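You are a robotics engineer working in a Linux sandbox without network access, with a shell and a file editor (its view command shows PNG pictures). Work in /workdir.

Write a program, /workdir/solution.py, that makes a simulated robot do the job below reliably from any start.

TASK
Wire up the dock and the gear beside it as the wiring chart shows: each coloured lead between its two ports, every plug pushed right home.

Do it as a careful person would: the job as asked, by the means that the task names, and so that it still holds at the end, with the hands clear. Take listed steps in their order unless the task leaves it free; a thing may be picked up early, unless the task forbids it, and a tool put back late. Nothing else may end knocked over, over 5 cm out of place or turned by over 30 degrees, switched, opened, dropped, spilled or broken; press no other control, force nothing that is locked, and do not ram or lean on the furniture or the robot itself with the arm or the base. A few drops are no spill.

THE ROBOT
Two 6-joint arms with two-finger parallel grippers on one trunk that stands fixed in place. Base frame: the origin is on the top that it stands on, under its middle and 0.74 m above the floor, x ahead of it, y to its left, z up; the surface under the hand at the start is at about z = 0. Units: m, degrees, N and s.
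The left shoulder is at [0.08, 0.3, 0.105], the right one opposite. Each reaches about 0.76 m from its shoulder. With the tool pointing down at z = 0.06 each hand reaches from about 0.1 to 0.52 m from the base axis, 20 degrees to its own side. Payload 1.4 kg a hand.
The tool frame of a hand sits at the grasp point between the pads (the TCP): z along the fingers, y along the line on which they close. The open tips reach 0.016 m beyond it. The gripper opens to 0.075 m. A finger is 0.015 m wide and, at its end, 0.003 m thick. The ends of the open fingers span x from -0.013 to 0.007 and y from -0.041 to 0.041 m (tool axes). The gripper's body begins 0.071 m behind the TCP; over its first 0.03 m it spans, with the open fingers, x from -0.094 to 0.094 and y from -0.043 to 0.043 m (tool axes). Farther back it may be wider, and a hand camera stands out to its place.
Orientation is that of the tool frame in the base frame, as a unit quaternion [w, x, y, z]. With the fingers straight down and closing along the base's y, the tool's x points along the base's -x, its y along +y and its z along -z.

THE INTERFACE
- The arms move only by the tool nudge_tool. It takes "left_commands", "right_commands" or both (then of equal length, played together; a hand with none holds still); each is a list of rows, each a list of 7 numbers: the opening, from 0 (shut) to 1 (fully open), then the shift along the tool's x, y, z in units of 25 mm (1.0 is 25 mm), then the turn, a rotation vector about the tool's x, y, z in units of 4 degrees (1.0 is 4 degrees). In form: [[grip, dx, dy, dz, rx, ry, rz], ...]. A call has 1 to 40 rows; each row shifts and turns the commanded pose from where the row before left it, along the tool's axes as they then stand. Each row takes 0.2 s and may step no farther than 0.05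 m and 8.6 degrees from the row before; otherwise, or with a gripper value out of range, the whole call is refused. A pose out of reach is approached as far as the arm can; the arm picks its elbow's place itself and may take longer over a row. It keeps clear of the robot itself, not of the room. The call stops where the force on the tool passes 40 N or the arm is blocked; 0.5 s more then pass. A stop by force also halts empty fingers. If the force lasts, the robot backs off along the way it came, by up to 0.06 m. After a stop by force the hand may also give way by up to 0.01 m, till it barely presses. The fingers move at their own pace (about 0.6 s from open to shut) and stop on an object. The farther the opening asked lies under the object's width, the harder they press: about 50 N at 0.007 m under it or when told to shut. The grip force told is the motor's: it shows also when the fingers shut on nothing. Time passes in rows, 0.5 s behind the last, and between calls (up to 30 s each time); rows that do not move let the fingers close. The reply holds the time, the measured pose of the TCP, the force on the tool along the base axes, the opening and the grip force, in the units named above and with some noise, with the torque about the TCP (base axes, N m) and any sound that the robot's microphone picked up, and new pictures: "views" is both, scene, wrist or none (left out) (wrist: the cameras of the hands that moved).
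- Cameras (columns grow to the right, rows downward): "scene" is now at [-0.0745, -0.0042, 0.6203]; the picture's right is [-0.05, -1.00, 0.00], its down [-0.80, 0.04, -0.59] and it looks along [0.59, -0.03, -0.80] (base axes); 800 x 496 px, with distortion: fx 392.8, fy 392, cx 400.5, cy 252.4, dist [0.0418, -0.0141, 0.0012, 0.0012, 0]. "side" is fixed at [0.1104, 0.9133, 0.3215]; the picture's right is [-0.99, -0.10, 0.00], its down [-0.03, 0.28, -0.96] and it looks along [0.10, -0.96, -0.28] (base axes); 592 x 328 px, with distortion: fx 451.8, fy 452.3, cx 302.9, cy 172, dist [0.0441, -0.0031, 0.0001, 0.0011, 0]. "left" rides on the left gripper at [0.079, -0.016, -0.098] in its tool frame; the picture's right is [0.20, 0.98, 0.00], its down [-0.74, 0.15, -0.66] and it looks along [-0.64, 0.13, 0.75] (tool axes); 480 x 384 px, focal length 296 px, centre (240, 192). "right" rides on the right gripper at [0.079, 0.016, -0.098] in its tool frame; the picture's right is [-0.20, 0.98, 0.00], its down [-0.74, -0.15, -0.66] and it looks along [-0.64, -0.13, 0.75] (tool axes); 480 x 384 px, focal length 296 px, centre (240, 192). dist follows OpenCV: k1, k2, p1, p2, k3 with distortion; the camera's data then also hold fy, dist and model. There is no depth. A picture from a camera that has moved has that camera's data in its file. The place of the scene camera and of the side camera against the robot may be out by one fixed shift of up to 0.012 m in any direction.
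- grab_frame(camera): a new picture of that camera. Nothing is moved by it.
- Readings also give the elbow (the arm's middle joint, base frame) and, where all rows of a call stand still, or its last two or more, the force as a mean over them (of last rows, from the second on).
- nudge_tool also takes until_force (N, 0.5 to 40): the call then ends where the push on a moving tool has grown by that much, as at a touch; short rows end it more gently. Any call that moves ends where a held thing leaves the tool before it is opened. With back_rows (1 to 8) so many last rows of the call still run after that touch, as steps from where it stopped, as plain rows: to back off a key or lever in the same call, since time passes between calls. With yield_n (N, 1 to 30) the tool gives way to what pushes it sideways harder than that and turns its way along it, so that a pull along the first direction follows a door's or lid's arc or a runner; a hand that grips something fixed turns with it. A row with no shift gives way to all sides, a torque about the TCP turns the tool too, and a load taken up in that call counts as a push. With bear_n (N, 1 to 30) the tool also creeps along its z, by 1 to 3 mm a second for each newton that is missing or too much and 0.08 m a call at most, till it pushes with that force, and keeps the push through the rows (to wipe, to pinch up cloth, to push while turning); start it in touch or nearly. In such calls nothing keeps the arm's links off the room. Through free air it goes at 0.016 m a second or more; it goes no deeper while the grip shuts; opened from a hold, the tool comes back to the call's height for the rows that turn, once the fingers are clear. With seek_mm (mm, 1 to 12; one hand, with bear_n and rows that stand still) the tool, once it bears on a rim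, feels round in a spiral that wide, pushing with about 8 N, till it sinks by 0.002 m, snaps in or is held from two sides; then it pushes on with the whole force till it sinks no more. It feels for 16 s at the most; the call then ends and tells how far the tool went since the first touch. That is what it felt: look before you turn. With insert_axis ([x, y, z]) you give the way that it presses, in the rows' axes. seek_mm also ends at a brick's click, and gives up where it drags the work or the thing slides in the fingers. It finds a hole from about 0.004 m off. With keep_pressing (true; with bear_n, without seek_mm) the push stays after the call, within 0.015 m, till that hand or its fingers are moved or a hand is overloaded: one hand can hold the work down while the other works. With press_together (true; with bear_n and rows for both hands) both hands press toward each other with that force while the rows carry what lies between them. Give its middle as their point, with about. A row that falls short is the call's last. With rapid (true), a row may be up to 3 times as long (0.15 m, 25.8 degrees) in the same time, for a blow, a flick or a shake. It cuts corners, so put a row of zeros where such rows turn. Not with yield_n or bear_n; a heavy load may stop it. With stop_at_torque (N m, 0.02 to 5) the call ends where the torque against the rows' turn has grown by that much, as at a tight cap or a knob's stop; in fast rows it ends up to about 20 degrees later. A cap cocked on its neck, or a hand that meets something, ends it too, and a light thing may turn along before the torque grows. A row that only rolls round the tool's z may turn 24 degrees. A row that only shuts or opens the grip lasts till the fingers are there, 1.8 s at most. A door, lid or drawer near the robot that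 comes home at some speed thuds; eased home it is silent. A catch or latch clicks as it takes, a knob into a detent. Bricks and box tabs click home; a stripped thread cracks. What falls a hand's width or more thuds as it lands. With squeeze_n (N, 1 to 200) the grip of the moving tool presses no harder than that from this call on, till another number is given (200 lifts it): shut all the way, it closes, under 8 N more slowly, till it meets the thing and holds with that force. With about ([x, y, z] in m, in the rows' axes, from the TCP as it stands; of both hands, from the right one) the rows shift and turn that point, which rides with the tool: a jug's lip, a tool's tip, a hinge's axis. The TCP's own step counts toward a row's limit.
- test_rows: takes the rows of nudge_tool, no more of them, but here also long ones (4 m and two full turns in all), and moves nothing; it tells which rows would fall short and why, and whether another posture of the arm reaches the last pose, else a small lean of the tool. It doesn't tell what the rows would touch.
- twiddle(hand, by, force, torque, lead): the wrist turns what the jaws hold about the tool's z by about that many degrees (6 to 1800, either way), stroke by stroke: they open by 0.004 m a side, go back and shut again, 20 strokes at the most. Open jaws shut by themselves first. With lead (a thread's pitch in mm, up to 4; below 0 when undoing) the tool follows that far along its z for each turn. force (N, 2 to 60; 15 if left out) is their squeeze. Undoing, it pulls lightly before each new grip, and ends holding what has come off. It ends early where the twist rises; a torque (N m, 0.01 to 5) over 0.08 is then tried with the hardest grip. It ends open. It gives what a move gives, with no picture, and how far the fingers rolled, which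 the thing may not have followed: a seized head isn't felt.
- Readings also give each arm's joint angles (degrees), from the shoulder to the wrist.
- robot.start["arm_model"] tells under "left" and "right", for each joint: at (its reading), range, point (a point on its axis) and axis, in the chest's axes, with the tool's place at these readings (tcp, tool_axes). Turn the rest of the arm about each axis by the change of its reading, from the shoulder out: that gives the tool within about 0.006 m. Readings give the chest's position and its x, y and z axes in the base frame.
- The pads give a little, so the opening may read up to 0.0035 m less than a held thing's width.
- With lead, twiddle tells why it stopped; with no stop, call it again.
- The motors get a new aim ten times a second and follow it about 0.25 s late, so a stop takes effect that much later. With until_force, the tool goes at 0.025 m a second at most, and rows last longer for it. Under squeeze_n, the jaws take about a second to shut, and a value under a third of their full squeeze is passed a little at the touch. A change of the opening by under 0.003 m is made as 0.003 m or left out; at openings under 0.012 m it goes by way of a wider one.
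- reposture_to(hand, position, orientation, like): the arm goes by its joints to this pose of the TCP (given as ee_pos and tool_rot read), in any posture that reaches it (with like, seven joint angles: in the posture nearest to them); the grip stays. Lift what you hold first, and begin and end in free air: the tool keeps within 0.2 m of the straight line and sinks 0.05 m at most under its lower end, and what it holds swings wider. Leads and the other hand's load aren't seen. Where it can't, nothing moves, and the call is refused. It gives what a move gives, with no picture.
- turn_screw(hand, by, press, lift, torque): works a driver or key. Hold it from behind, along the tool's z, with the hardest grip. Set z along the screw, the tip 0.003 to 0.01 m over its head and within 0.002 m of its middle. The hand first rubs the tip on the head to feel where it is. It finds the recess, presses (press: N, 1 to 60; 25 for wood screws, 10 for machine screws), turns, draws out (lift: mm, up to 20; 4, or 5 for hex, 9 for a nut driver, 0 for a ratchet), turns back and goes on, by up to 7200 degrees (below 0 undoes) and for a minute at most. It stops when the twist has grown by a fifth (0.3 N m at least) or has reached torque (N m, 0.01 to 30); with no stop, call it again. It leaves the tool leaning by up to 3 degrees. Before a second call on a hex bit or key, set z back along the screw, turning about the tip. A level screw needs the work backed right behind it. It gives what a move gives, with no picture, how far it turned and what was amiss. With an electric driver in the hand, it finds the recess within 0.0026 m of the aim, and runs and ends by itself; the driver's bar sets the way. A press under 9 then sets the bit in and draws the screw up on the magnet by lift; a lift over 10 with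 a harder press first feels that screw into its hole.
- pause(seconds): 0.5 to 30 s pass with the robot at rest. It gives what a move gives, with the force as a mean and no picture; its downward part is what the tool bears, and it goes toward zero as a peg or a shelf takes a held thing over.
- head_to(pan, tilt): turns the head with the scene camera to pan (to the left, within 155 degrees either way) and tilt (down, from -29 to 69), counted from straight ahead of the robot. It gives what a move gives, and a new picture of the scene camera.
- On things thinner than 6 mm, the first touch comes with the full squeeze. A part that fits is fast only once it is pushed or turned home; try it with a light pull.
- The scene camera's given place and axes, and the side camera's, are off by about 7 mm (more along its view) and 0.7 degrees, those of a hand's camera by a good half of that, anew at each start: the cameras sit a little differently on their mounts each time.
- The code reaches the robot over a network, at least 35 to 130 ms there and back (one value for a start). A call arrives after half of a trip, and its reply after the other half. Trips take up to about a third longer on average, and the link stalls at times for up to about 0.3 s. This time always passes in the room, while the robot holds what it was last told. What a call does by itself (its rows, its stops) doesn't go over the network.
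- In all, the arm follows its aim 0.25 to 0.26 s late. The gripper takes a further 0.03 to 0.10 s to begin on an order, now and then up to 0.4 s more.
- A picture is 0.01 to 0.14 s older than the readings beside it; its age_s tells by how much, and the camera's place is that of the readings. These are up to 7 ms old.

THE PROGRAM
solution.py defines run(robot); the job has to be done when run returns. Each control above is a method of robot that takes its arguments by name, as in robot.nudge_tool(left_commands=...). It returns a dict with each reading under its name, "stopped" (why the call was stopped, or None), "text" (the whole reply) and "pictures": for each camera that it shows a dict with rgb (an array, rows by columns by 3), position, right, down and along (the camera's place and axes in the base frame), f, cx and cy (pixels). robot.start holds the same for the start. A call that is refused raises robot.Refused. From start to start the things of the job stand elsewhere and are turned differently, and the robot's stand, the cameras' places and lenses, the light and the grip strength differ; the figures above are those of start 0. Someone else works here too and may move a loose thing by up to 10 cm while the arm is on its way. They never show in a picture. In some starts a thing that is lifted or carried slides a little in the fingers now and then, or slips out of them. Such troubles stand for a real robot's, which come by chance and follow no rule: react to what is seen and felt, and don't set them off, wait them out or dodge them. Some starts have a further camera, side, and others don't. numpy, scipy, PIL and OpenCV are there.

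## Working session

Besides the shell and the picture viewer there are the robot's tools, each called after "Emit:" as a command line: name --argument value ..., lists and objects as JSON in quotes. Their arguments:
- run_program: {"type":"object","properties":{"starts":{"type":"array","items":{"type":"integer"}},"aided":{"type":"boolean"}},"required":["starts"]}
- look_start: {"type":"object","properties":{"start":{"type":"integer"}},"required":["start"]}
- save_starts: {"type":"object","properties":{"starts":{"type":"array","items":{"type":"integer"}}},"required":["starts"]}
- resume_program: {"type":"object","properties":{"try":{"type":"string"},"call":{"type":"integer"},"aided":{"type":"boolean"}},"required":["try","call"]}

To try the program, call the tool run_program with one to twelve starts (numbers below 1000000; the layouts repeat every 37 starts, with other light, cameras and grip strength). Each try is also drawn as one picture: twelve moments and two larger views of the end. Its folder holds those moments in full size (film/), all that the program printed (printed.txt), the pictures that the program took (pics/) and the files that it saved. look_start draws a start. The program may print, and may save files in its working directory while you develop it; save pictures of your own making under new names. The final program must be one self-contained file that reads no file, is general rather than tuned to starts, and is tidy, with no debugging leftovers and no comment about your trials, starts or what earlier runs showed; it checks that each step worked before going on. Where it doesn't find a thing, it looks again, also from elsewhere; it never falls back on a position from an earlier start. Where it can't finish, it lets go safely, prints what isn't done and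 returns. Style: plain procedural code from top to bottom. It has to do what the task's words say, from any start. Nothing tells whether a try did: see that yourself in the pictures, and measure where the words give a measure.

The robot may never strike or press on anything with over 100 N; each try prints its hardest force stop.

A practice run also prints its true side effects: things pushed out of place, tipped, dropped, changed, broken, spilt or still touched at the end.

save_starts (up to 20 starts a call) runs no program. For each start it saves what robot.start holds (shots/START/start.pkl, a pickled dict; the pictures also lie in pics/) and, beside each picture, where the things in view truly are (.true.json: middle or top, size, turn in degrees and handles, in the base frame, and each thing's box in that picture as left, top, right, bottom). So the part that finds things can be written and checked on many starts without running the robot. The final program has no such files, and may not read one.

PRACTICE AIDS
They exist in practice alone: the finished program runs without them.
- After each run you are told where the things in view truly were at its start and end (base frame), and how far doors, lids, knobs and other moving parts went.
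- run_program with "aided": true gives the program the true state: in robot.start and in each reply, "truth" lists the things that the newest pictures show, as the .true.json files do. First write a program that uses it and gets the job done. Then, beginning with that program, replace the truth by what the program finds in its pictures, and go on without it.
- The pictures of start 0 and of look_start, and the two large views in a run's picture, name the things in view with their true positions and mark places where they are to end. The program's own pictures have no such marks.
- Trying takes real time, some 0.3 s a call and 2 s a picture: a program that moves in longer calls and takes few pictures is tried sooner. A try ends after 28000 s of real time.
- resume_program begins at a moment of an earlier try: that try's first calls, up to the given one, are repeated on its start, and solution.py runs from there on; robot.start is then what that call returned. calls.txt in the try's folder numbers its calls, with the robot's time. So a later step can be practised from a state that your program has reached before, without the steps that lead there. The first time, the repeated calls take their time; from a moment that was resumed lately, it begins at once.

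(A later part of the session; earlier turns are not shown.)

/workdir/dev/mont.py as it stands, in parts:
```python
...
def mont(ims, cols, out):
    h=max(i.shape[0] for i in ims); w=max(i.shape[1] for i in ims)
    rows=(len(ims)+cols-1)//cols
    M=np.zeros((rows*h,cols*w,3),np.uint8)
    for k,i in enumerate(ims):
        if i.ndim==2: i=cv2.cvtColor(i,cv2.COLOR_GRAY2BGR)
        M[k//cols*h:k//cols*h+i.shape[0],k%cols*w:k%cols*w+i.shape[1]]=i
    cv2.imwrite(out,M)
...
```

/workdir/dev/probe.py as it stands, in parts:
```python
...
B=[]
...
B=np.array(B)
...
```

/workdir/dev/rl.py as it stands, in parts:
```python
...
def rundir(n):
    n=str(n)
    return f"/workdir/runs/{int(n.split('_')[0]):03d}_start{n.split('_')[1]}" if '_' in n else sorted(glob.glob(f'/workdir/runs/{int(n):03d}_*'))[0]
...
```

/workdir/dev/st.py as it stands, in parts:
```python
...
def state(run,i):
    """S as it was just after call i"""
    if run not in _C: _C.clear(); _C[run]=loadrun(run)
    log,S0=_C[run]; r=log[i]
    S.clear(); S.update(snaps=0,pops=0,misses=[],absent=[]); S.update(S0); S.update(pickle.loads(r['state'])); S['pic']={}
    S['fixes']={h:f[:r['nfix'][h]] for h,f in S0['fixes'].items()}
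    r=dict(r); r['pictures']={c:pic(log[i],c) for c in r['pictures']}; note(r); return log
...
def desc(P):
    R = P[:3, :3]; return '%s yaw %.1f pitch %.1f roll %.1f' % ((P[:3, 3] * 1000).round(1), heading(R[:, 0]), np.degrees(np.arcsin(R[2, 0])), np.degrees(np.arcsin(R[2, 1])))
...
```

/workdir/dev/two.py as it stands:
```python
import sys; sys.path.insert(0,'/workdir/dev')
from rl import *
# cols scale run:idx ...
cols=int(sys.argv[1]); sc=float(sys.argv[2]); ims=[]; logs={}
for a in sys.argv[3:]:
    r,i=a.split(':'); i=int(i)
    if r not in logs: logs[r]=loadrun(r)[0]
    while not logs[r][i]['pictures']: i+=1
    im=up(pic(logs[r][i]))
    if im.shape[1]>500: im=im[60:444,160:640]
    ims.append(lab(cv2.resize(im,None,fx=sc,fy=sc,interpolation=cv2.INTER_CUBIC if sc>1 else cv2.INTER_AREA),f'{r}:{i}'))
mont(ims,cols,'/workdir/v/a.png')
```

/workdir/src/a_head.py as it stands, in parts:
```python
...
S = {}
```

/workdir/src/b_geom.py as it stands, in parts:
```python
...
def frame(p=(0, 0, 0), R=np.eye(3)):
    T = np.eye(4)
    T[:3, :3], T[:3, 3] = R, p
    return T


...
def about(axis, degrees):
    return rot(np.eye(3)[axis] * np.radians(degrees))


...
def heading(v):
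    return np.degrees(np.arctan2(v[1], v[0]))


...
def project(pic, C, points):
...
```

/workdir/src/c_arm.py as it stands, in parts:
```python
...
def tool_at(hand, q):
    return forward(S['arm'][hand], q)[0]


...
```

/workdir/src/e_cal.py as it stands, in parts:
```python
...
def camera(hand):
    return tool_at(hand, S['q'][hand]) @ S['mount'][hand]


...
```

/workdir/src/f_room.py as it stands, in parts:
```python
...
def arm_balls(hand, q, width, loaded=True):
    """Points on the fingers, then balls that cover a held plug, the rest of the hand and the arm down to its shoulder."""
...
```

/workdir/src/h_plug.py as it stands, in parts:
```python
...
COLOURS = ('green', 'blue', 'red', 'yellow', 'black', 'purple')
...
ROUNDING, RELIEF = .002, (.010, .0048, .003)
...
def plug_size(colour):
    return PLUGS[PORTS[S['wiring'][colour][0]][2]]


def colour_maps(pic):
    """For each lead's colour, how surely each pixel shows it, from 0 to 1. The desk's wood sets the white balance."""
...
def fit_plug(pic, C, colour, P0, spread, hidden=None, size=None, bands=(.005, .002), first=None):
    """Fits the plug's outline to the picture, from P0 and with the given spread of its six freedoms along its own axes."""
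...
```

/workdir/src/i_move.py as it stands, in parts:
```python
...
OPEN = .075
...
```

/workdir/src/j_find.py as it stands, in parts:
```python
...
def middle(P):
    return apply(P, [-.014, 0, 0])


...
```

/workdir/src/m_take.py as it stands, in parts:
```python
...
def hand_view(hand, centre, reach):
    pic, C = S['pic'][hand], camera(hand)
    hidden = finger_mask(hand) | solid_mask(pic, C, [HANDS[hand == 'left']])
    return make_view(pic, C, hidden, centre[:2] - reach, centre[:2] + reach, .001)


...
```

View /workdir/v/a.png

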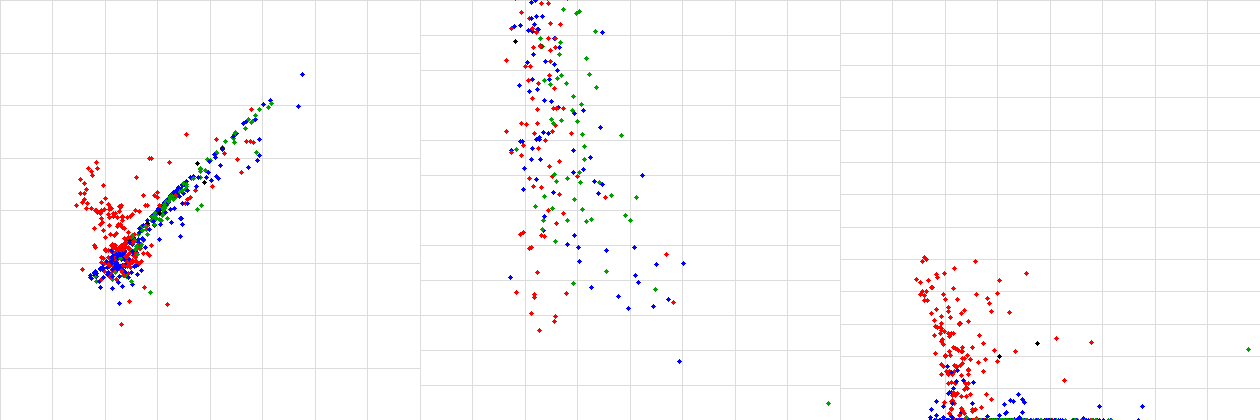

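```bash
cd /workdir && cat >> dev/probe.py <<'EOF'
print('====')
k=0
dd=[d for d in data if d[3] is not None]
for n in np.argsort(-B[:,0])[5:150:4]:
    hand,g,a,b=dd[n]; q=(a+b)/2; T=tool_at(hand,q); sh=S['told'][hand]['points'][0]*[1,1,0]; c,r=arm_balls(hand,q,g*OPEN,False)
    print('%.3f %.3f pole %.2f'%(B[n,0],B[n,3],B[n,6]),int(B[n,1]),g,B[n,8:].round().astype(int),((T[:3,3]-sh)*1000*[1,1 if hand=='left' else -1,1]).round().astype(int),'low %.3f'%(c[:,2]-r).min(), ((c[np.argmin(c[:,2]-r)]-sh)*1000).round().astype(int))
EOF
python3 dev/probe.py 2>&1 | sed -n '/====/,$p'
```

```text
====
0.102 0.120 pole 0.34 -14 0.25 [-82 -32 153  40  85 -66] [  2 187  21] low 0.002 [   1 -179    2]
0.099 0.119 pole 0.36 -17 0.25 [-74 -13 142  60  96  89] [ 68 142  16] low -0.002 [ 76 150  -2]
0.097 0.115 pole 0.36 -78 0.25 [-84  -6 137  61  81  38] [ 68 128  32] low 0.015 [ 77 136  15]
0.096 0.119 pole 0.35 -24 0.25 [-91  -7 135  63  84  27] [ 34 135  38] low 0.021 [ 44 142  21]
0.094 0.114 pole 0.33 -78 0.25 [-108  -15  134   73   75  -86] [-44 138  55] low 0.036 [ -50 -145   36]
0.092 0.095 pole 0.30 -24 1.0 [-35 -34 158  21  83 -35] [176 127  16] low -0.011 [180 -92 -11]
0.090 0.110 pole 0.35 -16 0.25 [-89 -25 141  63  73 -89] [  8 157  43] low 0.026 [  7 144  26]
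0.089 0.108 pole 0.33 -16 0.25 [-114  -23  139   69   78   69] [ 17 150  69] low 0.045 [ -8 -18 105]
0.085 0.104 pole 0.30 -10 0.25 [-93 -45 157  40  72  50] [ 74 165  44] low 0.023 [  77 -161   23]
0.084 0.097 pole 0.34 -25 1.0 [-79 -14 142  54  89  42] [ 62 138  21] low 0.005 [  93 -163    5]
0.082 0.102 pole 0.35 -14 0.25 [-74 -30 146  53 109  61] [ 27 155  35] low 0.018 [ 19 146  18]
0.081 0.089 pole 0.31 -24 1.0 [-115  -19  149   27   60  -26] [-30 221  19] low -0.008 [ -63 -231   -8]
0.079 0.095 pole 0.02 -78 1.0 [ 83 -20 143  54  83 -58] [  37 -159   28] low 0.012 [ 16 124  12]
0.078 0.091 pole 0.29 -10 1.0 [-36 -41 157  45 127  60] [ 78 143  25] low 0.009 [  37 -140    9]
0.076 0.096 pole 0.34 -14 0.25 [-69 -30 147  59 126  83] [ -5 157  42] low 0.025 [ -3 170  25]
0.075 0.098 pole 0.29 -9 1.0 [-55 -44 163  12  88 -35] [122 208  45] low 0.013 [142 185  13]
0.074 0.092 pole 0.27 -16 1.0 [-95 -57 158  43  98  48] [ -7 169  46] low 0.015 [ -29 -146   15]
0.071 0.083 pole 0.33 -78 1.0 [-86  -6 141  58  76  46] [ 79 121  21] low 0.004 [108 149   4]
0.071 0.089 pole 0.30 -16 0.25 [-67 -26 149  54  79  42] [105  91  27] low 0.008 [ 96 -92   8]
0.071 0.088 pole 0.28 -14 0.25 [-141  -34  152   50   67   33] [-40 146  41] low 0.021 [-45 143  21]
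0.070 0.087 pole 0.32 -25 1.0 [-118  -18  142   58   87   64] [-26 155  35] low 0.019 [ -31 -195   19]
0.070 0.083 pole 0.10 -61 1.0 [ 68  -9 133  80 110  39] [ 61 -68  72] low 0.038 [48 91 38]
0.069 0.088 pole 0.33 -25 1.0 [-60 -13 137  63  96 -39] [ 25 137  44] low 0.027 [ 13 175  27]
0.068 0.085 pole 0.30 -78 0.25 [-125  -29  138   75   81   61] [ -9 121  81] low 0.045 [-12  16 105]
0.067 0.088 pole 0.24 -25 0.25 [ -26  -31  136   85   66 -113] [113  21  86] low 0.045 [ 18   9 105]
0.067 0.085 pole 0.18 -14 0.25 [ 10 -11 142  71  67 -98] [101 -42  19] low -0.001 [106  44  -1]
0.066 0.086 pole 0.33 -78 1.0 [-81 -25 139  66 110  89] [  9 157  53] low 0.036 [  3 117  36]
0.066 0.084 pole 0.31 -14 0.25 [-61 -43 152  55 125  63] [ 12 151  47] low 0.030 [  0 146  30]
0.065 0.076 pole 0.04 -113 1.0 [ 83 -13 134  76  95  27] [  8 -97  68] low 0.043 [ -21 -118   43]
0.065 0.086 pole 0.25 -25 0.25 [-37 -17 133  78  82  29] [101  21  84] low 0.045 [ 16 -12 105]
0.065 0.084 pole 0.22 -25 0.25 [  9 -30 141  67  88 -60] [126  12  58] low 0.042 [136  22  42]
0.064 0.084 pole 0.32 -25 0.25 [-64 -32 140  67  84 -55] [ 39 121  64] low 0.045 [  9  18 105]
0.064 0.083 pole 0.21 -16 0.25 [ 19 -22 146  62  98 -57] [125  20  34] low 0.017 [138  20  17]
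0.063 0.083 pole 0.17 -16 0.25 [  3 -25 142  69  86  67] [107 -57  51] low 0.034 [118  58  34]
0.063 0.081 pole 0.12 -14 0.25 [ 20 -21 148  60  79  58] [  78 -100   27] low 0.010 [  87 -108   10]
0.063 0.083 pole 0.31 -78 0.25 [-32 -24 135  77  97 -41] [56 93 86] low 0.045 [ 17 -11 105]
0.062 0.079 pole 0.29 -14 0.25 [-25 -26 151  57  94 -68] [84 95 16] low -0.001 [  95 -101   -1]
```

```bash
cd /workdir && W=260 ./lg 39_30 380 430 | head -30; rm -f v/a.png; python3 dev/two.py 3 0.9 39_30:383 39_30:385 39_30:400 39_30:406 39_30:478 39_30:482
```

```text
384 choose_plug -> green [-23.6 390.4 6] yaw 66.4 sure 0.91 [2]
385 look_closely left -> green [-29.5 377.6 6] yaw 65.8 sure 1.10 clutter 0
389 take left 0.0240 -> 0.0110 off [0.5 -0.1 -0.5] F [-4 -1 1]
392 carry left 0.0240 -> True
396 take_in_two_grips left 0.0240 -> 0.0110 [-76.5 377.3 6] yaw 72.0 off [0.2 1 0.8]
399 rear_rise left green -> 0.0052 tilt 45.2 tcp in plug [-26 0 12.1]
408 feel [-7.1 3.5 6.5] [2.5 2.5 16] [19.5 4.2 33.6] [34 6.5 50.1] [45.1 9.2 63.1] [53.5 11.2 74.3] [61.2 13.4 85.1] [58.7 12.5 88.2]
409 >> stopped in row 4 (left hand): the force on the tool passed its limit at 51 N (the readings are from after the stop); the commanded pose is now the measured one
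410 >> stopped in row 3 (left hand): the force on the tool passed its limit at 47 N (the readings are from after the stop); the commanded pose is now the measured one
411 >> stopped in row 3 (left hand): the force on the tool passed its limit at 54 N (the readings are from after the stop); the commanded pose is now the measured one
412 peck 0.0 0.3 [-9.6 7.8 47.4]STOP [-10.9 6.4 44.8]STOP [-10.8 6.6 44.4]STOP [-9.6 7.3 45.9] [-10 1 3]
414 >> stopped in row 3 (left hand): the force on the tool passed its limit at 58 N (the readings are from after the stop); the commanded pose is now the measured one
415 >> stopped in row 3 (left hand): the force on the tool passed its limit at 47 N (the readings are from after the stop); the commanded pose is now the measured one
416 >> stopped in row 3 (left hand): the force on the tool passed its limit at 47 N (the readings are from after the stop); the commanded pose is now the measured one
417 peck 0.0 -0.7 [-10.7 6.8 43.8]STOP [-10.7 6.8 43.7]STOP [-10.9 6.7 43.9]STOP [-9.2 7.5 44.8] [-14 3 8]
419 >> stopped in row 2 (left hand): the force on the tool passed its limit at 48 N (the readings are from after the stop); the commanded pose is now the measured one
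420 >> stopped in row 3 (left hand): the force on the tool passed its limit at 47 N (the readings are from after the stop); the commanded pose is now the measured one
421 >> stopped in row 3 (left hand): the force on the tool passed its limit at 47 N (the readings are from after the stop); the commanded pose is now the measured one
422 peck 0.0 1.3 [-10.3 7.1 44.6]STOP [-10.7 6.7 44.2]STOP [-10.8 6.7 43.8]STOP [-9 7.8 45] [-15 2 8]
424 >> stopped in row 3 (left hand): the force on the tool passed its limit at 46 N (the readings are from after the stop); the commanded pose is now the measured one
425 >> stopped in row 3 (left hand): the force on the tool passed its limit at 59 N (the readings are from after the stop); the commanded pose is now the measured one
426 >> stopped in row 3 (left hand): the force on the tool passed its limit at 47 N (the readings are from after the stop); the commanded pose is now the measured one
427 peck 0.0 -1.7 [-10.1 7.3 44.3]STOP [-10.6 7.3 39.2]STOP [-10.8 6.8 43.9]STOP [-8.8 8.1 45.3] [-18 5 6]
429 >> stopped in row 2 (left hand): the force on the tool passed its limit at 58 N (the readings are from after the stop); the commanded pose is now the measured one
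430 >> stopped in row 3 (left hand): the force on the tool passed its limit at 65 N (the readings are from after the stop); the commanded pose is now the measured one
```

View /workdir/v/a.png

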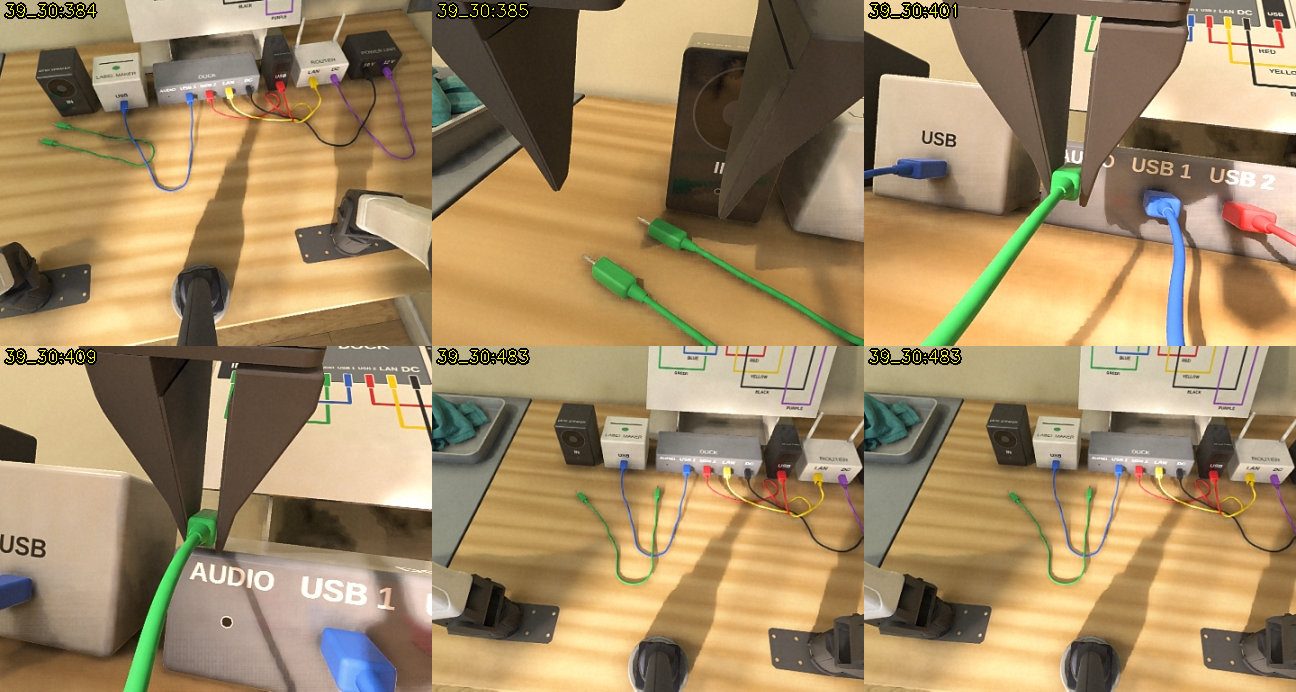

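```bash
cd /workdir && cat > dev/feel.py <<'EOF'
import re,glob,numpy as np
rows=[]
for f in sorted(glob.glob('/workdir/runs/028_*/dbg.txt')+glob.glob('/workdir/runs/039_*/dbg.txt')):
    L=open(f).read().split('\n'); rise=None
    for n,l in enumerate(L):
        if 'rear_rise' in l: rise=l.split('->')[1].split()[0]; col=l.split()[3]
        if ' feel ' in l:
            v=np.array([list(map(float,x.split())) for x in re.findall(r'\[([-\d\. ]+)\]',l)])
            res=next((x for x in L[n:] if 'plug_in' in x),'')
            np_=sum(' peck ' in x for x in L[n:L.index(res)]) if res else -1
            rows.append((float(rise) if rise!='None' else np.nan,v[-2,0],len(v),f.split('/')[-2],l.split()[0],col,v[1:-1,[0,2]].round(0).astype(int).tolist(),res.split('->')[-1].split()[0],np_))
a=np.array([r[:3] for r in rows]); print(len(a)); print(np.nanpercentile(a[:,0]*1000,[5,25,50,75,95]),np.percentile(a[:,1],[5,25,50,75,95]),np.bincount(a[:,2].astype(int)))
for r in rows:
    if not(abs(r[0])<.0016 and -5<r[1]<3 and r[2]<=5 and r[7]=='True' and r[8]<6): print('%.1f'%(r[0]*1000),*r[3:])
EOF
python3 dev/feel.py
```

```text
143
[-0.64  0.7   1.2   1.8   3.64] [ 0.12  2.25  3.6   6.25 15.5 ] [  0   0   0   0  15 122   4   0   2]
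2.9 028_start0 170 black [[2, 12], [3, 14], [4, 14]] True 1
2.2 028_start0 386 red [[4, 15], [6, 17], [6, 17]] True 1
3.1 028_start0 421 black [[-7, 6], [-6, 6]] True 4
0.2 028_start0 496 blue [[2, 15], [3, 16], [4, 17]] True 7
1.9 028_start0 564 green [[0, 12], [2, 13], [2, 14]] True 1
0.3 028_start0 604 green [[1, 14], [4, 17], [4, 17]] True 1
0.4 028_start23 107 red [[1, 16], [4, 18], [4, 18]] True 1
1.0 028_start23 293 blue [[0, 14], [1, 15], [2, 16]] False 13
1.6 028_start23 384 blue [[2, 15], [4, 16], [4, 16]] True 10
1.6 028_start23 490 green [[0, 14], [2, 16], [2, 16]] True 1
0.9 028_start23 584 black [[2, 14], [4, 15], [4, 15]] True 1
-0.5 028_start27 89 purple [[3, 15], [7, 18], [7, 19]] True 2
0.4 028_start27 131 red [[1, 14], [3, 16], [3, 16]] True 6
1.1 028_start27 186 red [[-1, 12], [3, 15], [3, 15]] True 1
2.9 028_start27 223 purple [[2, 12], [3, 13], [3, 13]] True 2
5.1 028_start27 306 red [[1, 12], [18, 26], [19, 27], [20, 27]] True 9
1.6 028_start27 392 yellow [[1, 14], [4, 16], [4, 16]] True 1
nan 028_start27 443 black [[0, 14], [2, 16], [2, 16]] True 1
-2.0 028_start27 590 black [[3, 14], [15, 25], [16, 26]] True 1
2.8 028_start27 759 blue [[4, 14], [6, 16], [6, 16]] True 3
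1.4 028_start4 152 black [[2, 12], [3, 13]] True 1
2.1 028_start4 182 black [[5, 15], [6, 16], [6, 16]] True 5
0.2 028_start4 232 red [[1, 15], [4, 18], [4, 19]] True 1
1.0 028_start4 321 yellow [[1, 14], [3, 15], [3, 16]] True 1
2.1 028_start4 385 blue [[4, 15], [5, 16]] True 1
3.5 028_start4 422 green [[8, 17], [10, 19], [10, 20]] True 1
0.5 028_start4 466 green [[3, 14], [6, 17], [7, 18]] True 1
1.2 028_start5 81 purple [[1, 12], [4, 14], [4, 14]] True 1
1.4 028_start5 111 purple [[3, 14], [5, 16], [5, 16]] True 2
2.4 028_start5 146 black [[7, 15], [9, 16], [9, 16]] True 5
3.3 028_start5 202 black [[3, 14], [8, 19], [9, 19]] True 1
1.7 028_start5 231 yellow [[4, 14], [5, 16], [5, 16]] True 1
0.8 028_start5 261 yellow [[1, 12], [4, 14], [4, 14]] True 1
1.9 028_start5 300 red [[2, 12], [5, 14], [5, 14]] True 4
0.7 028_start5 345 red [[-1, 13], [4, 18], [5, 18]] True 1
0.2 028_start5 410 blue [[1, 14], [6, 18], [7, 18]] True 2
0.4 028_start5 460 green [[1, 12], [3, 12], [3, 13]] True 1
0.2 028_start8 92 purple [[2, 13], [4, 14], [4, 14]] True 1
1.8 028_start8 129 purple [[3, 14], [5, 15], [6, 15]] True 1
0.8 028_start8 158 yellow [[1, 12], [3, 13], [3, 13]] True 1
2.8 028_start8 193 yellow [[2, 13], [5, 16], [5, 17]] True 1
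1.8 028_start8 224 red [[4, 15], [5, 16], [5, 16]] True 1
0.7 028_start8 256 red [[2, 14], [3, 15], [4, 15]] True 6
5.5 028_start8 318 blue [[2, 14], [10, 22], [10, 22]] False 13
2.7 028_start8 416 black [[7, 16], [8, 17], [9, 17]] True 3
1.6 028_start8 456 green [[2, 15], [7, 20], [8, 20]] True 1
-1.2 028_start8 503 green [[0, 14], [10, 26], [10, 27]] True 3
0.9 028_start8 551 blue [[1, 14], [4, 16], [4, 16]] True 2
2.4 028_start8 586 blue [[3, 13], [7, 16], [7, 16]] True 2
1.6 039_start21 98 purple [[4, 13], [6, 15], [6, 14]] True 1
-0.0 039_start21 134 purple [[3, 14], [4, 15], [5, 16]] True 1
1.8 039_start21 207 red [[2, 15], [4, 16], [4, 17]] True 1
-1.4 039_start21 244 black [[4, 14], [9, 17], [9, 17]] True 1
3.8 039_start21 299 yellow [[1, 14], [4, 16], [4, 17]] False 13
nan 039_start21 417 yellow [[2, 14], [5, 17], [5, 18]] False 12
-1.4 039_start21 555 yellow [[-1, 12], [0, 14], [0, 14]] True 10
1.2 039_start21 644 blue [[1, 14], [3, 16], [3, 16]] True 1
2.7 039_start21 684 yellow [[1, 14], [12, 26], [13, 27]] True 9
-0.3 039_start21 781 yellow [[3, 12], [4, 13], [5, 13]] True 1
nan 039_start21 856 black [[6, 15], [18, 22], [18, 23]] False 13
-1.2 039_start21 955 black [[0, 14], [14, 26], [15, 27], [16, 27]] True 1
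1.7 039_start21 984 blue [[0, 13], [5, 17], [5, 17]] True 1
1.6 039_start21 1056 green [[0, 17], [2, 19], [2, 20]] False 9
1.2 039_start21 1173 green [[0, 14], [5, 19], [6, 19]] True 5
1.8 039_start21 1230 green [[-3, 13], [-2, 14], [-1, 14]] True 3
1.8 039_start26 76 purple [[4, 15], [7, 16], [7, 16]] True 3
3.6 039_start26 152 black [[5, 16], [8, 18], [9, 19]] True 1
3.8 039_start26 250 red [[2, 14], [3, 16]] True 7
1.4 039_start26 316 red [[2, 13], [4, 14], [4, 15]] True 1
3.4 039_start26 353 blue [[1, 15], [4, 16], [4, 16]] True 1
-1.2 039_start26 390 blue [[0, 15], [7, 21], [8, 22]] True 1
2.3 039_start26 465 green [[4, 14], [6, 15], [7, 15]] True 1
nan 039_start26 541 green [[0, 16], [4, 21], [5, 21]] True 1
1.5 039_start26 596 blue [[1, 14], [6, 18], [7, 19]] True 1
4.9 039_start26 1341 black [[8, 17], [24, 28], [26, 29], [26, 29]] False 13
3.2 039_start26 1435 black [[2, 14], [13, 24], [14, 24], [14, 24]] True 5
1.9 039_start30 89 purple [[5, 12], [7, 13], [7, 14]] True 1
1.3 039_start30 148 black [[-2, 14], [4, 19], [4, 19]] True 1
1.1 039_start30 178 black [[2, 14], [3, 16], [3, 16]] True 1
nan 039_start30 208 yellow [[0, 13], [1, 14]] True 1
0.4 039_start30 239 yellow [[1, 15], [4, 18], [4, 18]] True 2
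2.2 039_start30 282 red [[2, 13], [6, 17], [6, 17]] True 1
0.8 039_start30 311 red [[2, 13], [4, 14], [4, 15]] True 1
1.2 039_start30 340 blue [[2, 15], [3, 17], [3, 17]] True 1
1.5 039_start30 370 blue [[4, 12], [6, 10], [6, 10]] True 1
5.2 039_start30 408 green [[2, 16], [20, 34], [34, 50], [45, 63], [54, 74], [61, 85]] False 13
1.7 039_start34 121 black [[4, 13], [5, 14], [5, 14]] True 2
2.1 039_start34 165 purple [[0, 15], [18, 34], [34, 54], [45, 70], [54, 86], [63, 101]] False 1
-2.6 039_start34 252 purple [[1, 14], [14, 28], [15, 28]] True 1
4.6 039_start34 349 red [[2, 15], [15, 29], [16, 27]] True 1
2.2 039_start34 381 red [[6, 14], [8, 15], [9, 15]] True 1
0.1 039_start34 410 blue [[1, 15], [3, 15], [3, 15]] True 1
nan 039_start34 512 green [[-3, 8], [-2, 8], [-2, 8]] True 5
1.3 039_start34 576 green [[2, 15], [4, 17], [4, 17]] True 1
2.6 039_start9 98 purple [[-3, 12], [-2, 12], [-2, 12]] True 1
0.3 039_start9 135 purple [[2, 15], [3, 16], [3, 16]] True 1
2.3 039_start9 165 black [[3, 17], [7, 21], [8, 22]] True 1
0.3 039_start9 406 red [[1, 14], [8, 21], [8, 21]] True 1
1.0 039_start9 436 red [[1, 13], [3, 14], [3, 15]] True 1
0.5 039_start9 473 green [[2, 12], [4, 13], [4, 13]] True 1
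2.0 039_start9 570 blue [[0, 12], [1, 14], [1, 14]] True 1
```

```bash
cd /workdir && W=230 ./lg 39_34 141 166 | head -12; rm -f v/a.png; python3 dev/two.py 3 0.9 39_34:141 39_34:142 39_34:153 39_34:158 39_34:166 39_34:191
```

```text
141 choose_plug -> purple [-57.8 -209.5 6.5] yaw 103.0 sure 0.96 [11]
142 look_closely right -> purple [-56.9 -215.6 6.5] yaw 104.6 sure 1.11 clutter 0
146 take right 0.0240 -> 0.0119 off [1 -0.2 -0.7] F [3 2 4]
149 carry right 0.0240 -> True
151 >> stopped in row 8 (right hand): the held thing left the tool; the commanded pose is now the measured one
153 take_in_two_grips right 0.0240 -> 0.0122 [-90.1 -196 6.5] yaw 90.0 off [-0.3 -1.2 -0]
156 rear_rise right purple -> 0.0021 tilt 44.5 tcp in plug [-28.2 0 10.7]
165 feel [-9.9 1.8 5.1] [0.5 -0.1 15.3] [17.5 -0.9 34.2] [33.7 -2.5 54] [44.8 -3.7 70.1] [54.5 -4.5 86.1] [62.9 -5.7 100.9] [61.2 -5.9 102]
166 >> stopped in row 4 (right hand): the force on the tool passed its limit at 47 N (the readings are from after the stop); the commanded pose is now the measured one
```

View /workdir/v/a.png

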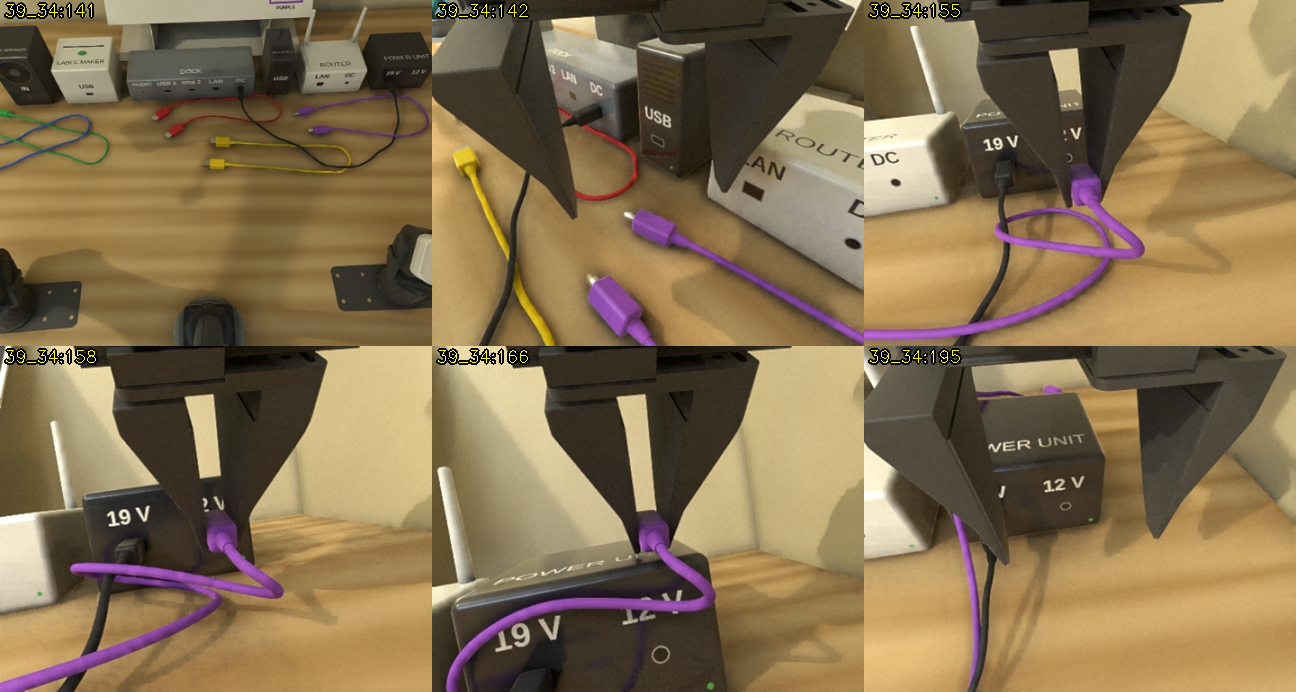

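```bash
cd /workdir && cat > dev/zoom.py <<'EOF'
exec(open('/workdir/dev/st.py').read())
import re
ims=[]
for a in sys.argv[2:]:
    run,i=a.split(':'); i=int(i); state(run,i)
    l=[l for l in open(rundir(run)+'/dbg.txt') if l.startswith(f'{i} look_closely')][0]
    h=l.split()[2]; p=np.array(list(map(float,re.findall(r'\[([-\d\. ]+)\]',l)[0].split())))/1000; yaw=float(l.split('yaw')[1].split()[0])
    c=p-.012*np.array([np.cos(np.radians(yaw)),np.sin(np.radians(yaw)),0])
    u,v=project(S['pic'][h],camera(h),c)[0]
    im=cv2.getRectSubPix(np.ascontiguousarray(S['pic'][h]['rgb'][...,::-1]),(110,110),(u,v))[::-1,::-1]
    ims.append(lab(cv2.resize(im,None,fx=2.3,fy=2.3,interpolation=cv2.INTER_CUBIC),a))
mont(ims,int(sys.argv[1]),'/workdir/v/a.png')
EOF
rm -f v/a.png; python3 dev/zoom.py 5 39_26:231 39_30:748 39_30:761 39_30:770 39_30:793 39_30:861 39_30:933 39_30:956 39_30:1037 39_30:1074 39_21:260 39_21:280 39_21:381 39_21:388 39_21:397 39_21:404 39_21:536 39_21:661 39_21:671 39_26:583
```

```text
(no output)
```

View /workdir/v/a.png

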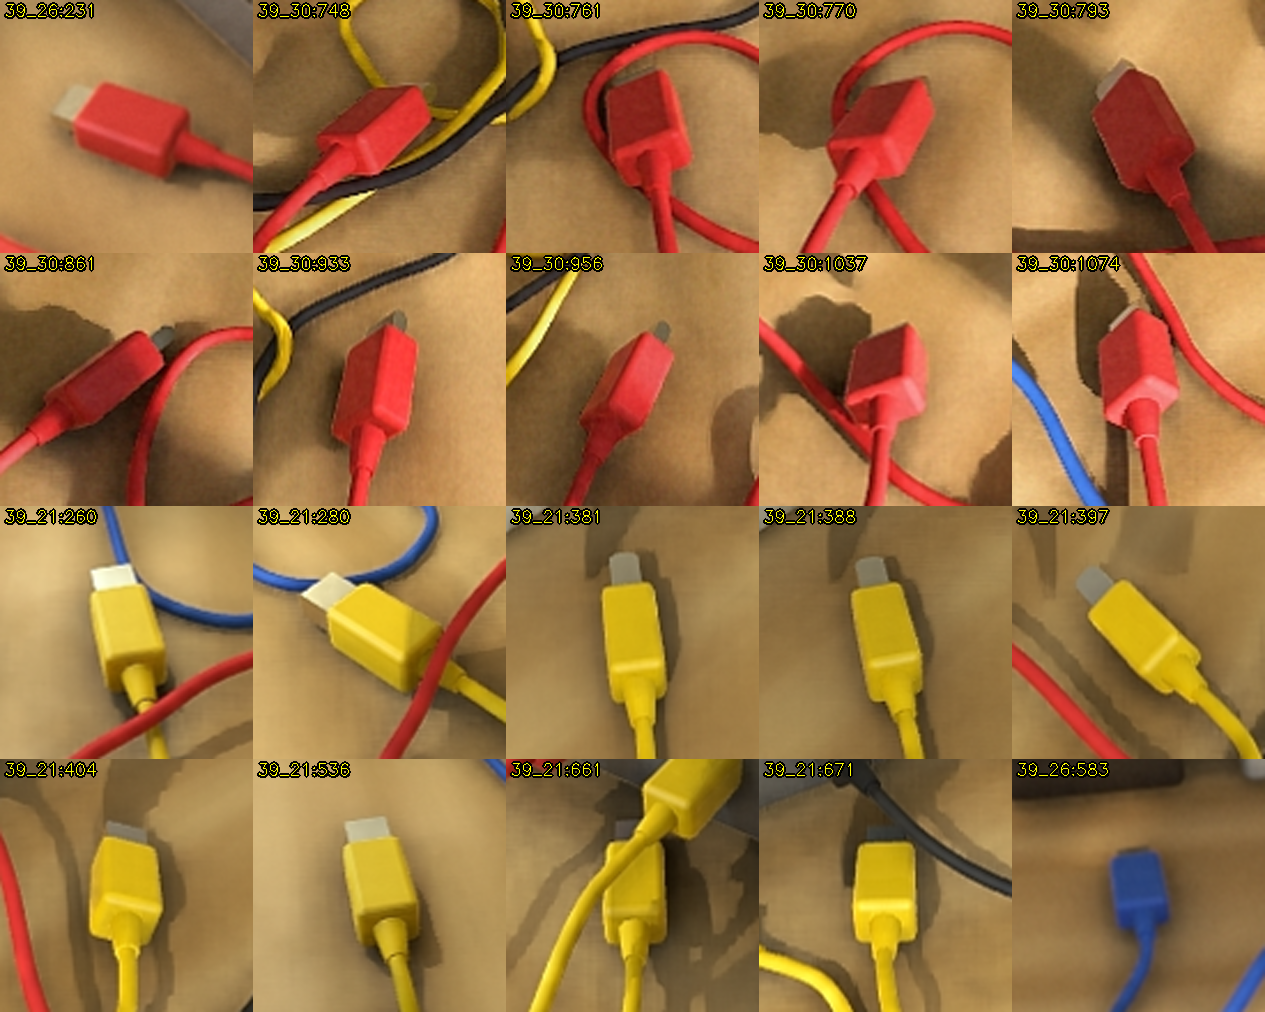

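```bash
cd /workdir && grep look_at_port runs/039_start30/dbg.txt | cut -c1-50 | tr '\n' ';' | cut -c1-900; grep "look_at_port 5" runs/039_start21/dbg.txt | cut -c1-60; rm -f v/a.png; i=$(grep "look_at_port 5" runs/039_start30/dbg.txt | head -1 | cut -d' ' -f1); j=$(grep "look_at_port 7 -> 0.006" runs/039_start30/dbg.txt | head -1 | cut -d' ' -f1);  k=$(grep "look_at_port 5" runs/039_start21/dbg.txt | head -1 | cut -d' ' -f1); python3 dev/two.py 2 1.3 39_30:$i 39_30:$j 39_21:$k 39_30:586
```

```text
570 look_at_port 0 -> -0.0007  t 840 ;571 look_at_port 1 -> -0.0014  t 842 ;572 look_at_port 2 -> -0.0003  t 844 ;575 look_at_port 3 -> -0.0001  t 853 ;576 look_at_port 4 -> -0.0002  t 854 ;577 look_at_port 5 -> inf  t 856 ;578 look_at_port 6 -> -0.0012  t 858 ;579 look_at_port 7 -> 0.0000  t 860 ;580 look_at_port 8 -> 0.0002  t 862 ;581 look_at_port 9 -> -0.0005  t 863 ;582 look_at_port 10 -> -0.0021  t 865 ;583 look_at_port 11 -> 0.0003  t 867 ;678 look_at_port 0 -> -0.0007  t 1091 ;679 look_at_port 1 -> -0.0015  t 1093 ;680 look_at_port 2 -> -0.0003  t 1095 ;683 look_at_port 3 -> -0.0002  t 1104 ;684 look_at_port 4 -> -0.0003  t 1106 ;685 look_at_port 5 -> inf  t 1107 ;686 look_at_port 6 -> -0.0019  t 1108 ;687 look_at_port 7 -> 0.0064  t 1111 ;711 look_at_port 8 -> 0.0001  t 1138 ;712 look_at_port 9 -> -0.0003  t 1140 ;713 look_at_port 10 -> -0.0023  t 1142 ;714 look_at_port 11 -> 0.
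528 look_at_port 5 -> inf  t 771 
759 look_at_port 5 -> inf  t 1095 
1263 look_at_port 5 -> -0.0000  t 1870 
```

View /workdir/v/a.png

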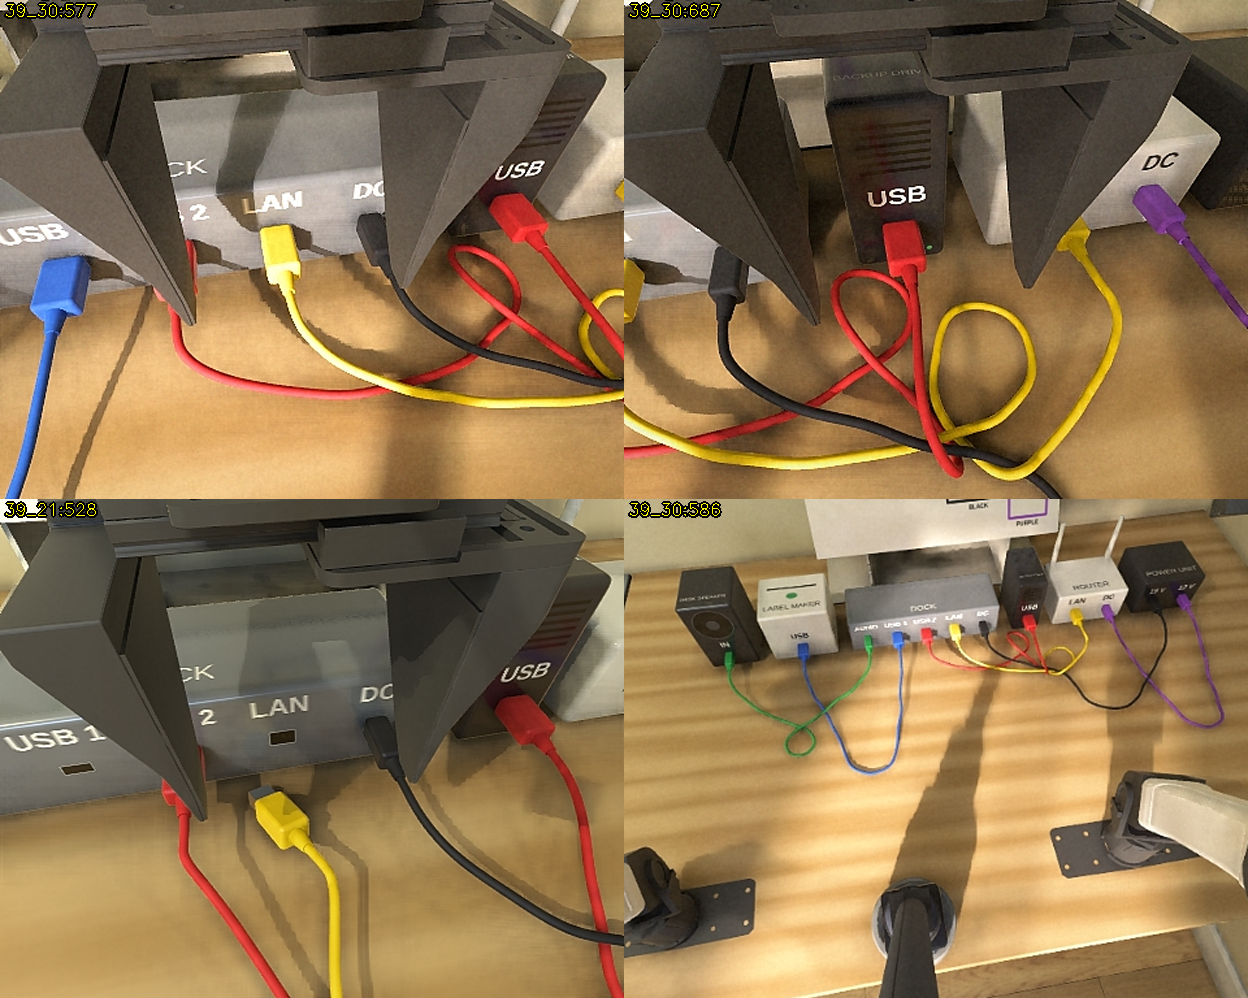

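```bash
cd /workdir && rm -f v/a.png; python3 dev/two.py 3 0.88 39_26:480 39_26:481 39_26:490 39_26:573 39_26:574 39_26:583 39_21:660 39_21:661 39_21:671
```

```text
(no output)
```

View /workdir/v/a.png

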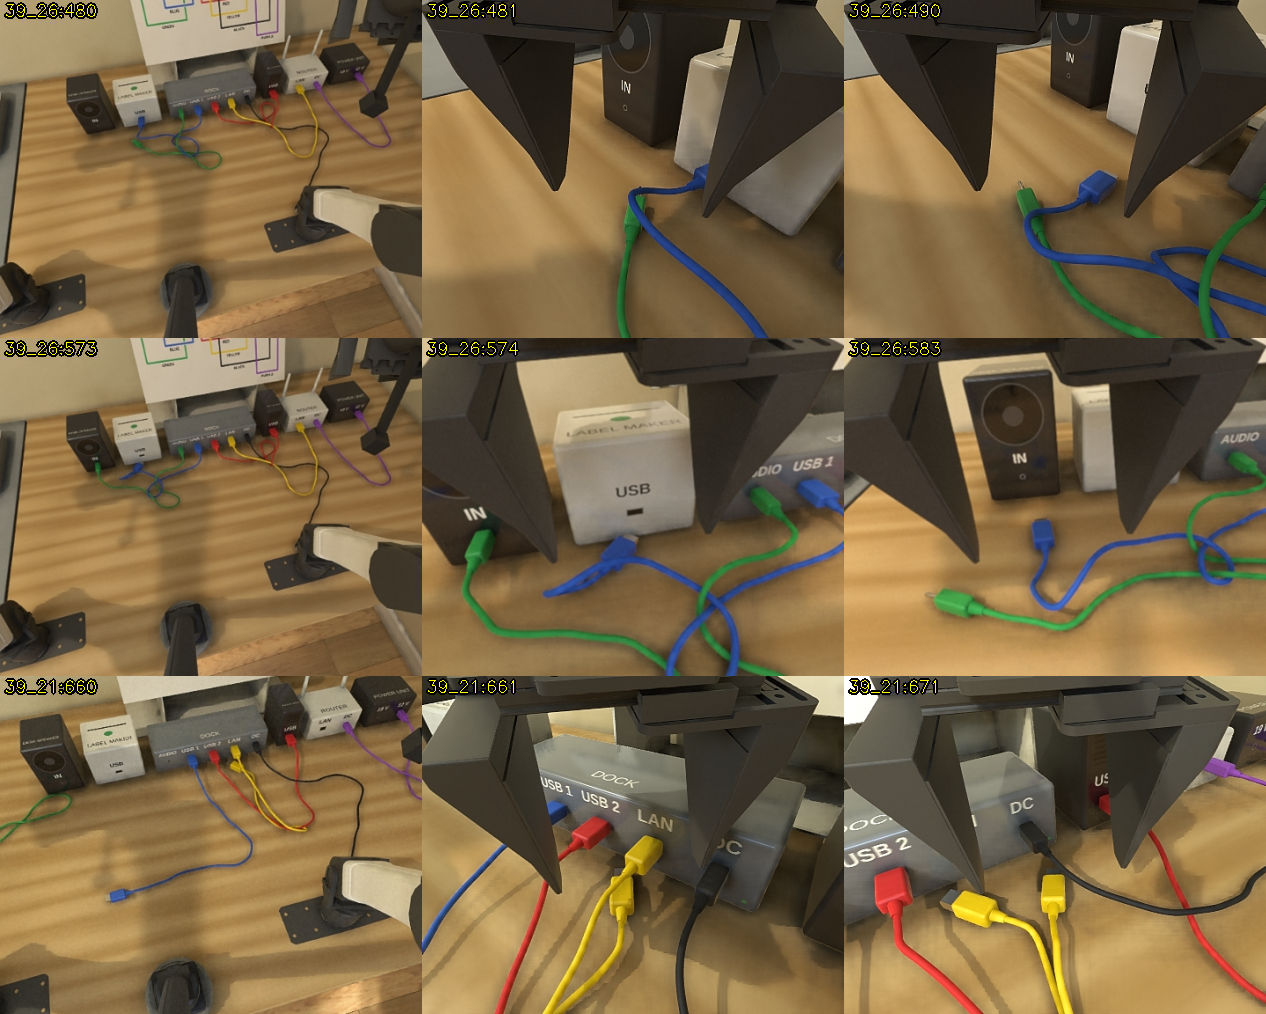

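```bash
cd /workdir && cat > dev/roll.py <<'EOF'
exec(open('/workdir/dev/st.py').read())
import re
def lying2(place, angle, size, roll=0.):
    s,c=abs(np.sin(np.radians(roll))),abs(np.cos(np.radians(roll)))
    z=(size[1]/2-ROUNDING)*s+(size[2]/2-ROUNDING)*c+ROUNDING
    return frame([place[0], place[1], z], about(2, angle)@about(0,roll)) @ frame([size[0] / 2, 0, 0])
def est(view,colour,P):
    size=plug_size(colour); out=[]
    hidden = view['hidden'] | (cv2.blur(np.max([colour_maps(view['pic'])[c] for c in COLOURS if c not in (colour, 'black')], 0), (3, 3)) > .5)
    for roll in (range(-75,91,15) if size[1]>size[2] else range(-30,46,15)):
        Q=lying2(middle(P),heading(P[:,0]),size,roll)
        fit=fit_plug(view['pic'],view['C'],colour,Q,(.005,.005,.005,0,.1,.2),hidden,bands=(.004,.003))
        out.append((fit['miss'] if fit else 1,roll,fit))
    return out
ims=[]
for a in sys.argv[2:]:
    run,i=a.split(':'); i=int(i); state(run,i)
    l=[l for l in open(rundir(run)+'/dbg.txt') if l.startswith(f'{i} look_closely')][0]
    h=l.split()[2]; colour=l.split()[4]; p=np.array(list(map(float,re.findall(r'\[([-\d\. ]+)\]',l)[0].split())))/1000; yaw=float(l.split('yaw')[1].split()[0])
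    P=frame(p,about(2,yaw)); view=hand_view(h,p,.12); t=time.time(); o=est(view,colour,P); b=min(o,key=lambda x:x[0])
    print(a,colour,b[1],' '.join('%d'%(x[0]*1000) for x in o),'|',desc(b[2]['P']),'%.1fs'%(time.time()-t))
EOF
python3 dev/roll.py 5 39_26:231 39_30:748 39_30:761 39_30:770 39_30:793 39_30:861 39_30:933 39_30:956 39_30:1037 39_30:1074 39_21:260 39_21:280 39_21:381 39_21:388 39_21:397 39_21:404 39_21:536 39_21:661 39_21:671 39_26:583 39_21:819 39_21:826 39_21:797 39_21:1000 39_21:1160
```

```text
39_26:231 red 0 61 58 62 58 41 32 49 100 168 211 127 76 | [-50.   54.7   5.6] yaw 121.2 pitch -0.5 roll -0.0 0.4s
39_30:748 red -30 141 117 116 74 99 122 128 114 132 149 138 116 | [ -92.8 -175.2   12.7] yaw -87.8 pitch -8.7 roll -29.2 0.4s
39_30:761 red 60 206 178 157 156 177 211 181 157 143 122 146 262 | [-150.2 -172.9   41. ] yaw -80.8 pitch -27.0 roll 46.3 0.7s
39_30:770 red -30 164 199 167 134 139 184 198 208 192 194 192 187 | [-177.6 -131.5   12.9] yaw -78.9 pitch -15.3 roll -27.3 0.5s
39_30:793 red -45 113 68 46 63 89 97 95 109 137 117 111 115 | [-174.4  -63.9   10.2] yaw -46.7 pitch 0.3 roll -45.0 0.5s
39_30:861 red -45 190 142 136 203 226 218 214 211 219 231 228 232 | [-174.5  -79.6   14.6] yaw -126.4 pitch 5.2 roll -44.9 0.5s
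39_30:933 red -45 100 79 38 71 93 92 95 109 109 106 116 103 | [-145.2 -194.9   10.9] yaw -108.4 pitch -0.4 roll -45.0 0.5s
39_30:956 red -45 90 71 64 130 162 165 135 149 173 172 144 102 | [-129.8 -129.8    8.2] yaw -108.3 pitch 2.2 roll -44.9 0.4s
39_30:1037 red -45 140 147 118 128 150 178 196 205 218 238 230 244 | [-144.5    0.9   18.3] yaw -69.1 pitch -12.0 roll -43.1 0.6s
39_30:1074 red 90 210 215 207 211 213 220 201 200 198 195 213 186 | [-181.3   66.2   37.5] yaw 119.9 pitch 22.0 roll 68.0 0.5s
39_21:260 yellow 90 97 112 119 108 98 83 95 118 113 103 103 82 | [-218.1   18.7   11.1] yaw 101.3 pitch -19.1 roll 70.9 0.4s
39_21:280 yellow 0 81 96 85 94 82 69 70 88 90 78 90 85 | [-205.2   12.3    5.8] yaw 102.0 pitch -3.7 roll -0.1 0.4s
39_21:381 yellow 90 79 126 163 156 104 68 118 151 160 122 71 54 | [ -58.4 -263.6   13.8] yaw -36.6 pitch -10.2 roll 79.8 0.4s
39_21:388 yellow 90 82 135 153 137 100 57 127 147 153 121 68 55 | [ -57.1 -260.1   12.3] yaw -36.1 pitch -5.5 roll 84.5 0.4s
39_21:397 yellow 60 146 155 124 69 72 123 138 140 93 51 64 88 | [ -74.4 -210.9   13.5] yaw -28.9 pitch 1.7 roll 60.0 0.4s
39_21:404 yellow 15 73 73 98 90 99 93 56 67 89 89 135 93 | [ -74.3 -209.    14.2] yaw -34.0 pitch -14.8 roll 15.1 0.4s
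39_21:536 yellow 0 71 80 92 79 70 54 71 87 89 67 78 55 | [-270.9   27.9    6.6] yaw 86.8 pitch -2.3 roll -0.0 0.4s
39_21:661 yellow 90 149 130 169 150 153 135 141 147 163 160 158 125 | [-40.6 -48.6  22.9] yaw 35.1 pitch -24.0 roll 66.0 0.4s
39_21:671 yellow 0 86 77 77 76 78 56 81 75 78 78 76 62 | [-49.5 -97.5  13.5] yaw -30.4 pitch -13.9 roll 0.0 0.4s
39_26:583 blue 0 111 100 90 82 76 65 79 88 92 104 115 89 | [-50.4 313.6   4.1] yaw 3.9 pitch 0.9 roll -0.0 0.4s
39_21:819 black 15 114 118 111 90 96 97 | [-229.3 -377.7    6.8] yaw -123.9 pitch 1.4 roll 15.0 0.2s
39_21:826 black 30 90 109 98 91 77 81 | [-226.9 -376.6    9. ] yaw -120.6 pitch -5.2 roll 29.7 0.2s
39_21:797 black 15 85 92 74 61 90 67 | [-288.  -178.     6.2] yaw 156.4 pitch 1.9 roll 15.0 0.2s
39_21:1000 green 0 133 100 98 102 111 127 | [-151.6  491.9    4.4] yaw 173.6 pitch -4.8 roll -0.1 0.2s
39_21:1160 green 30 90 76 65 72 57 75 | [-17.  353.2   8.7] yaw -26.3 pitch 10.0 roll 29.5 0.1s
```

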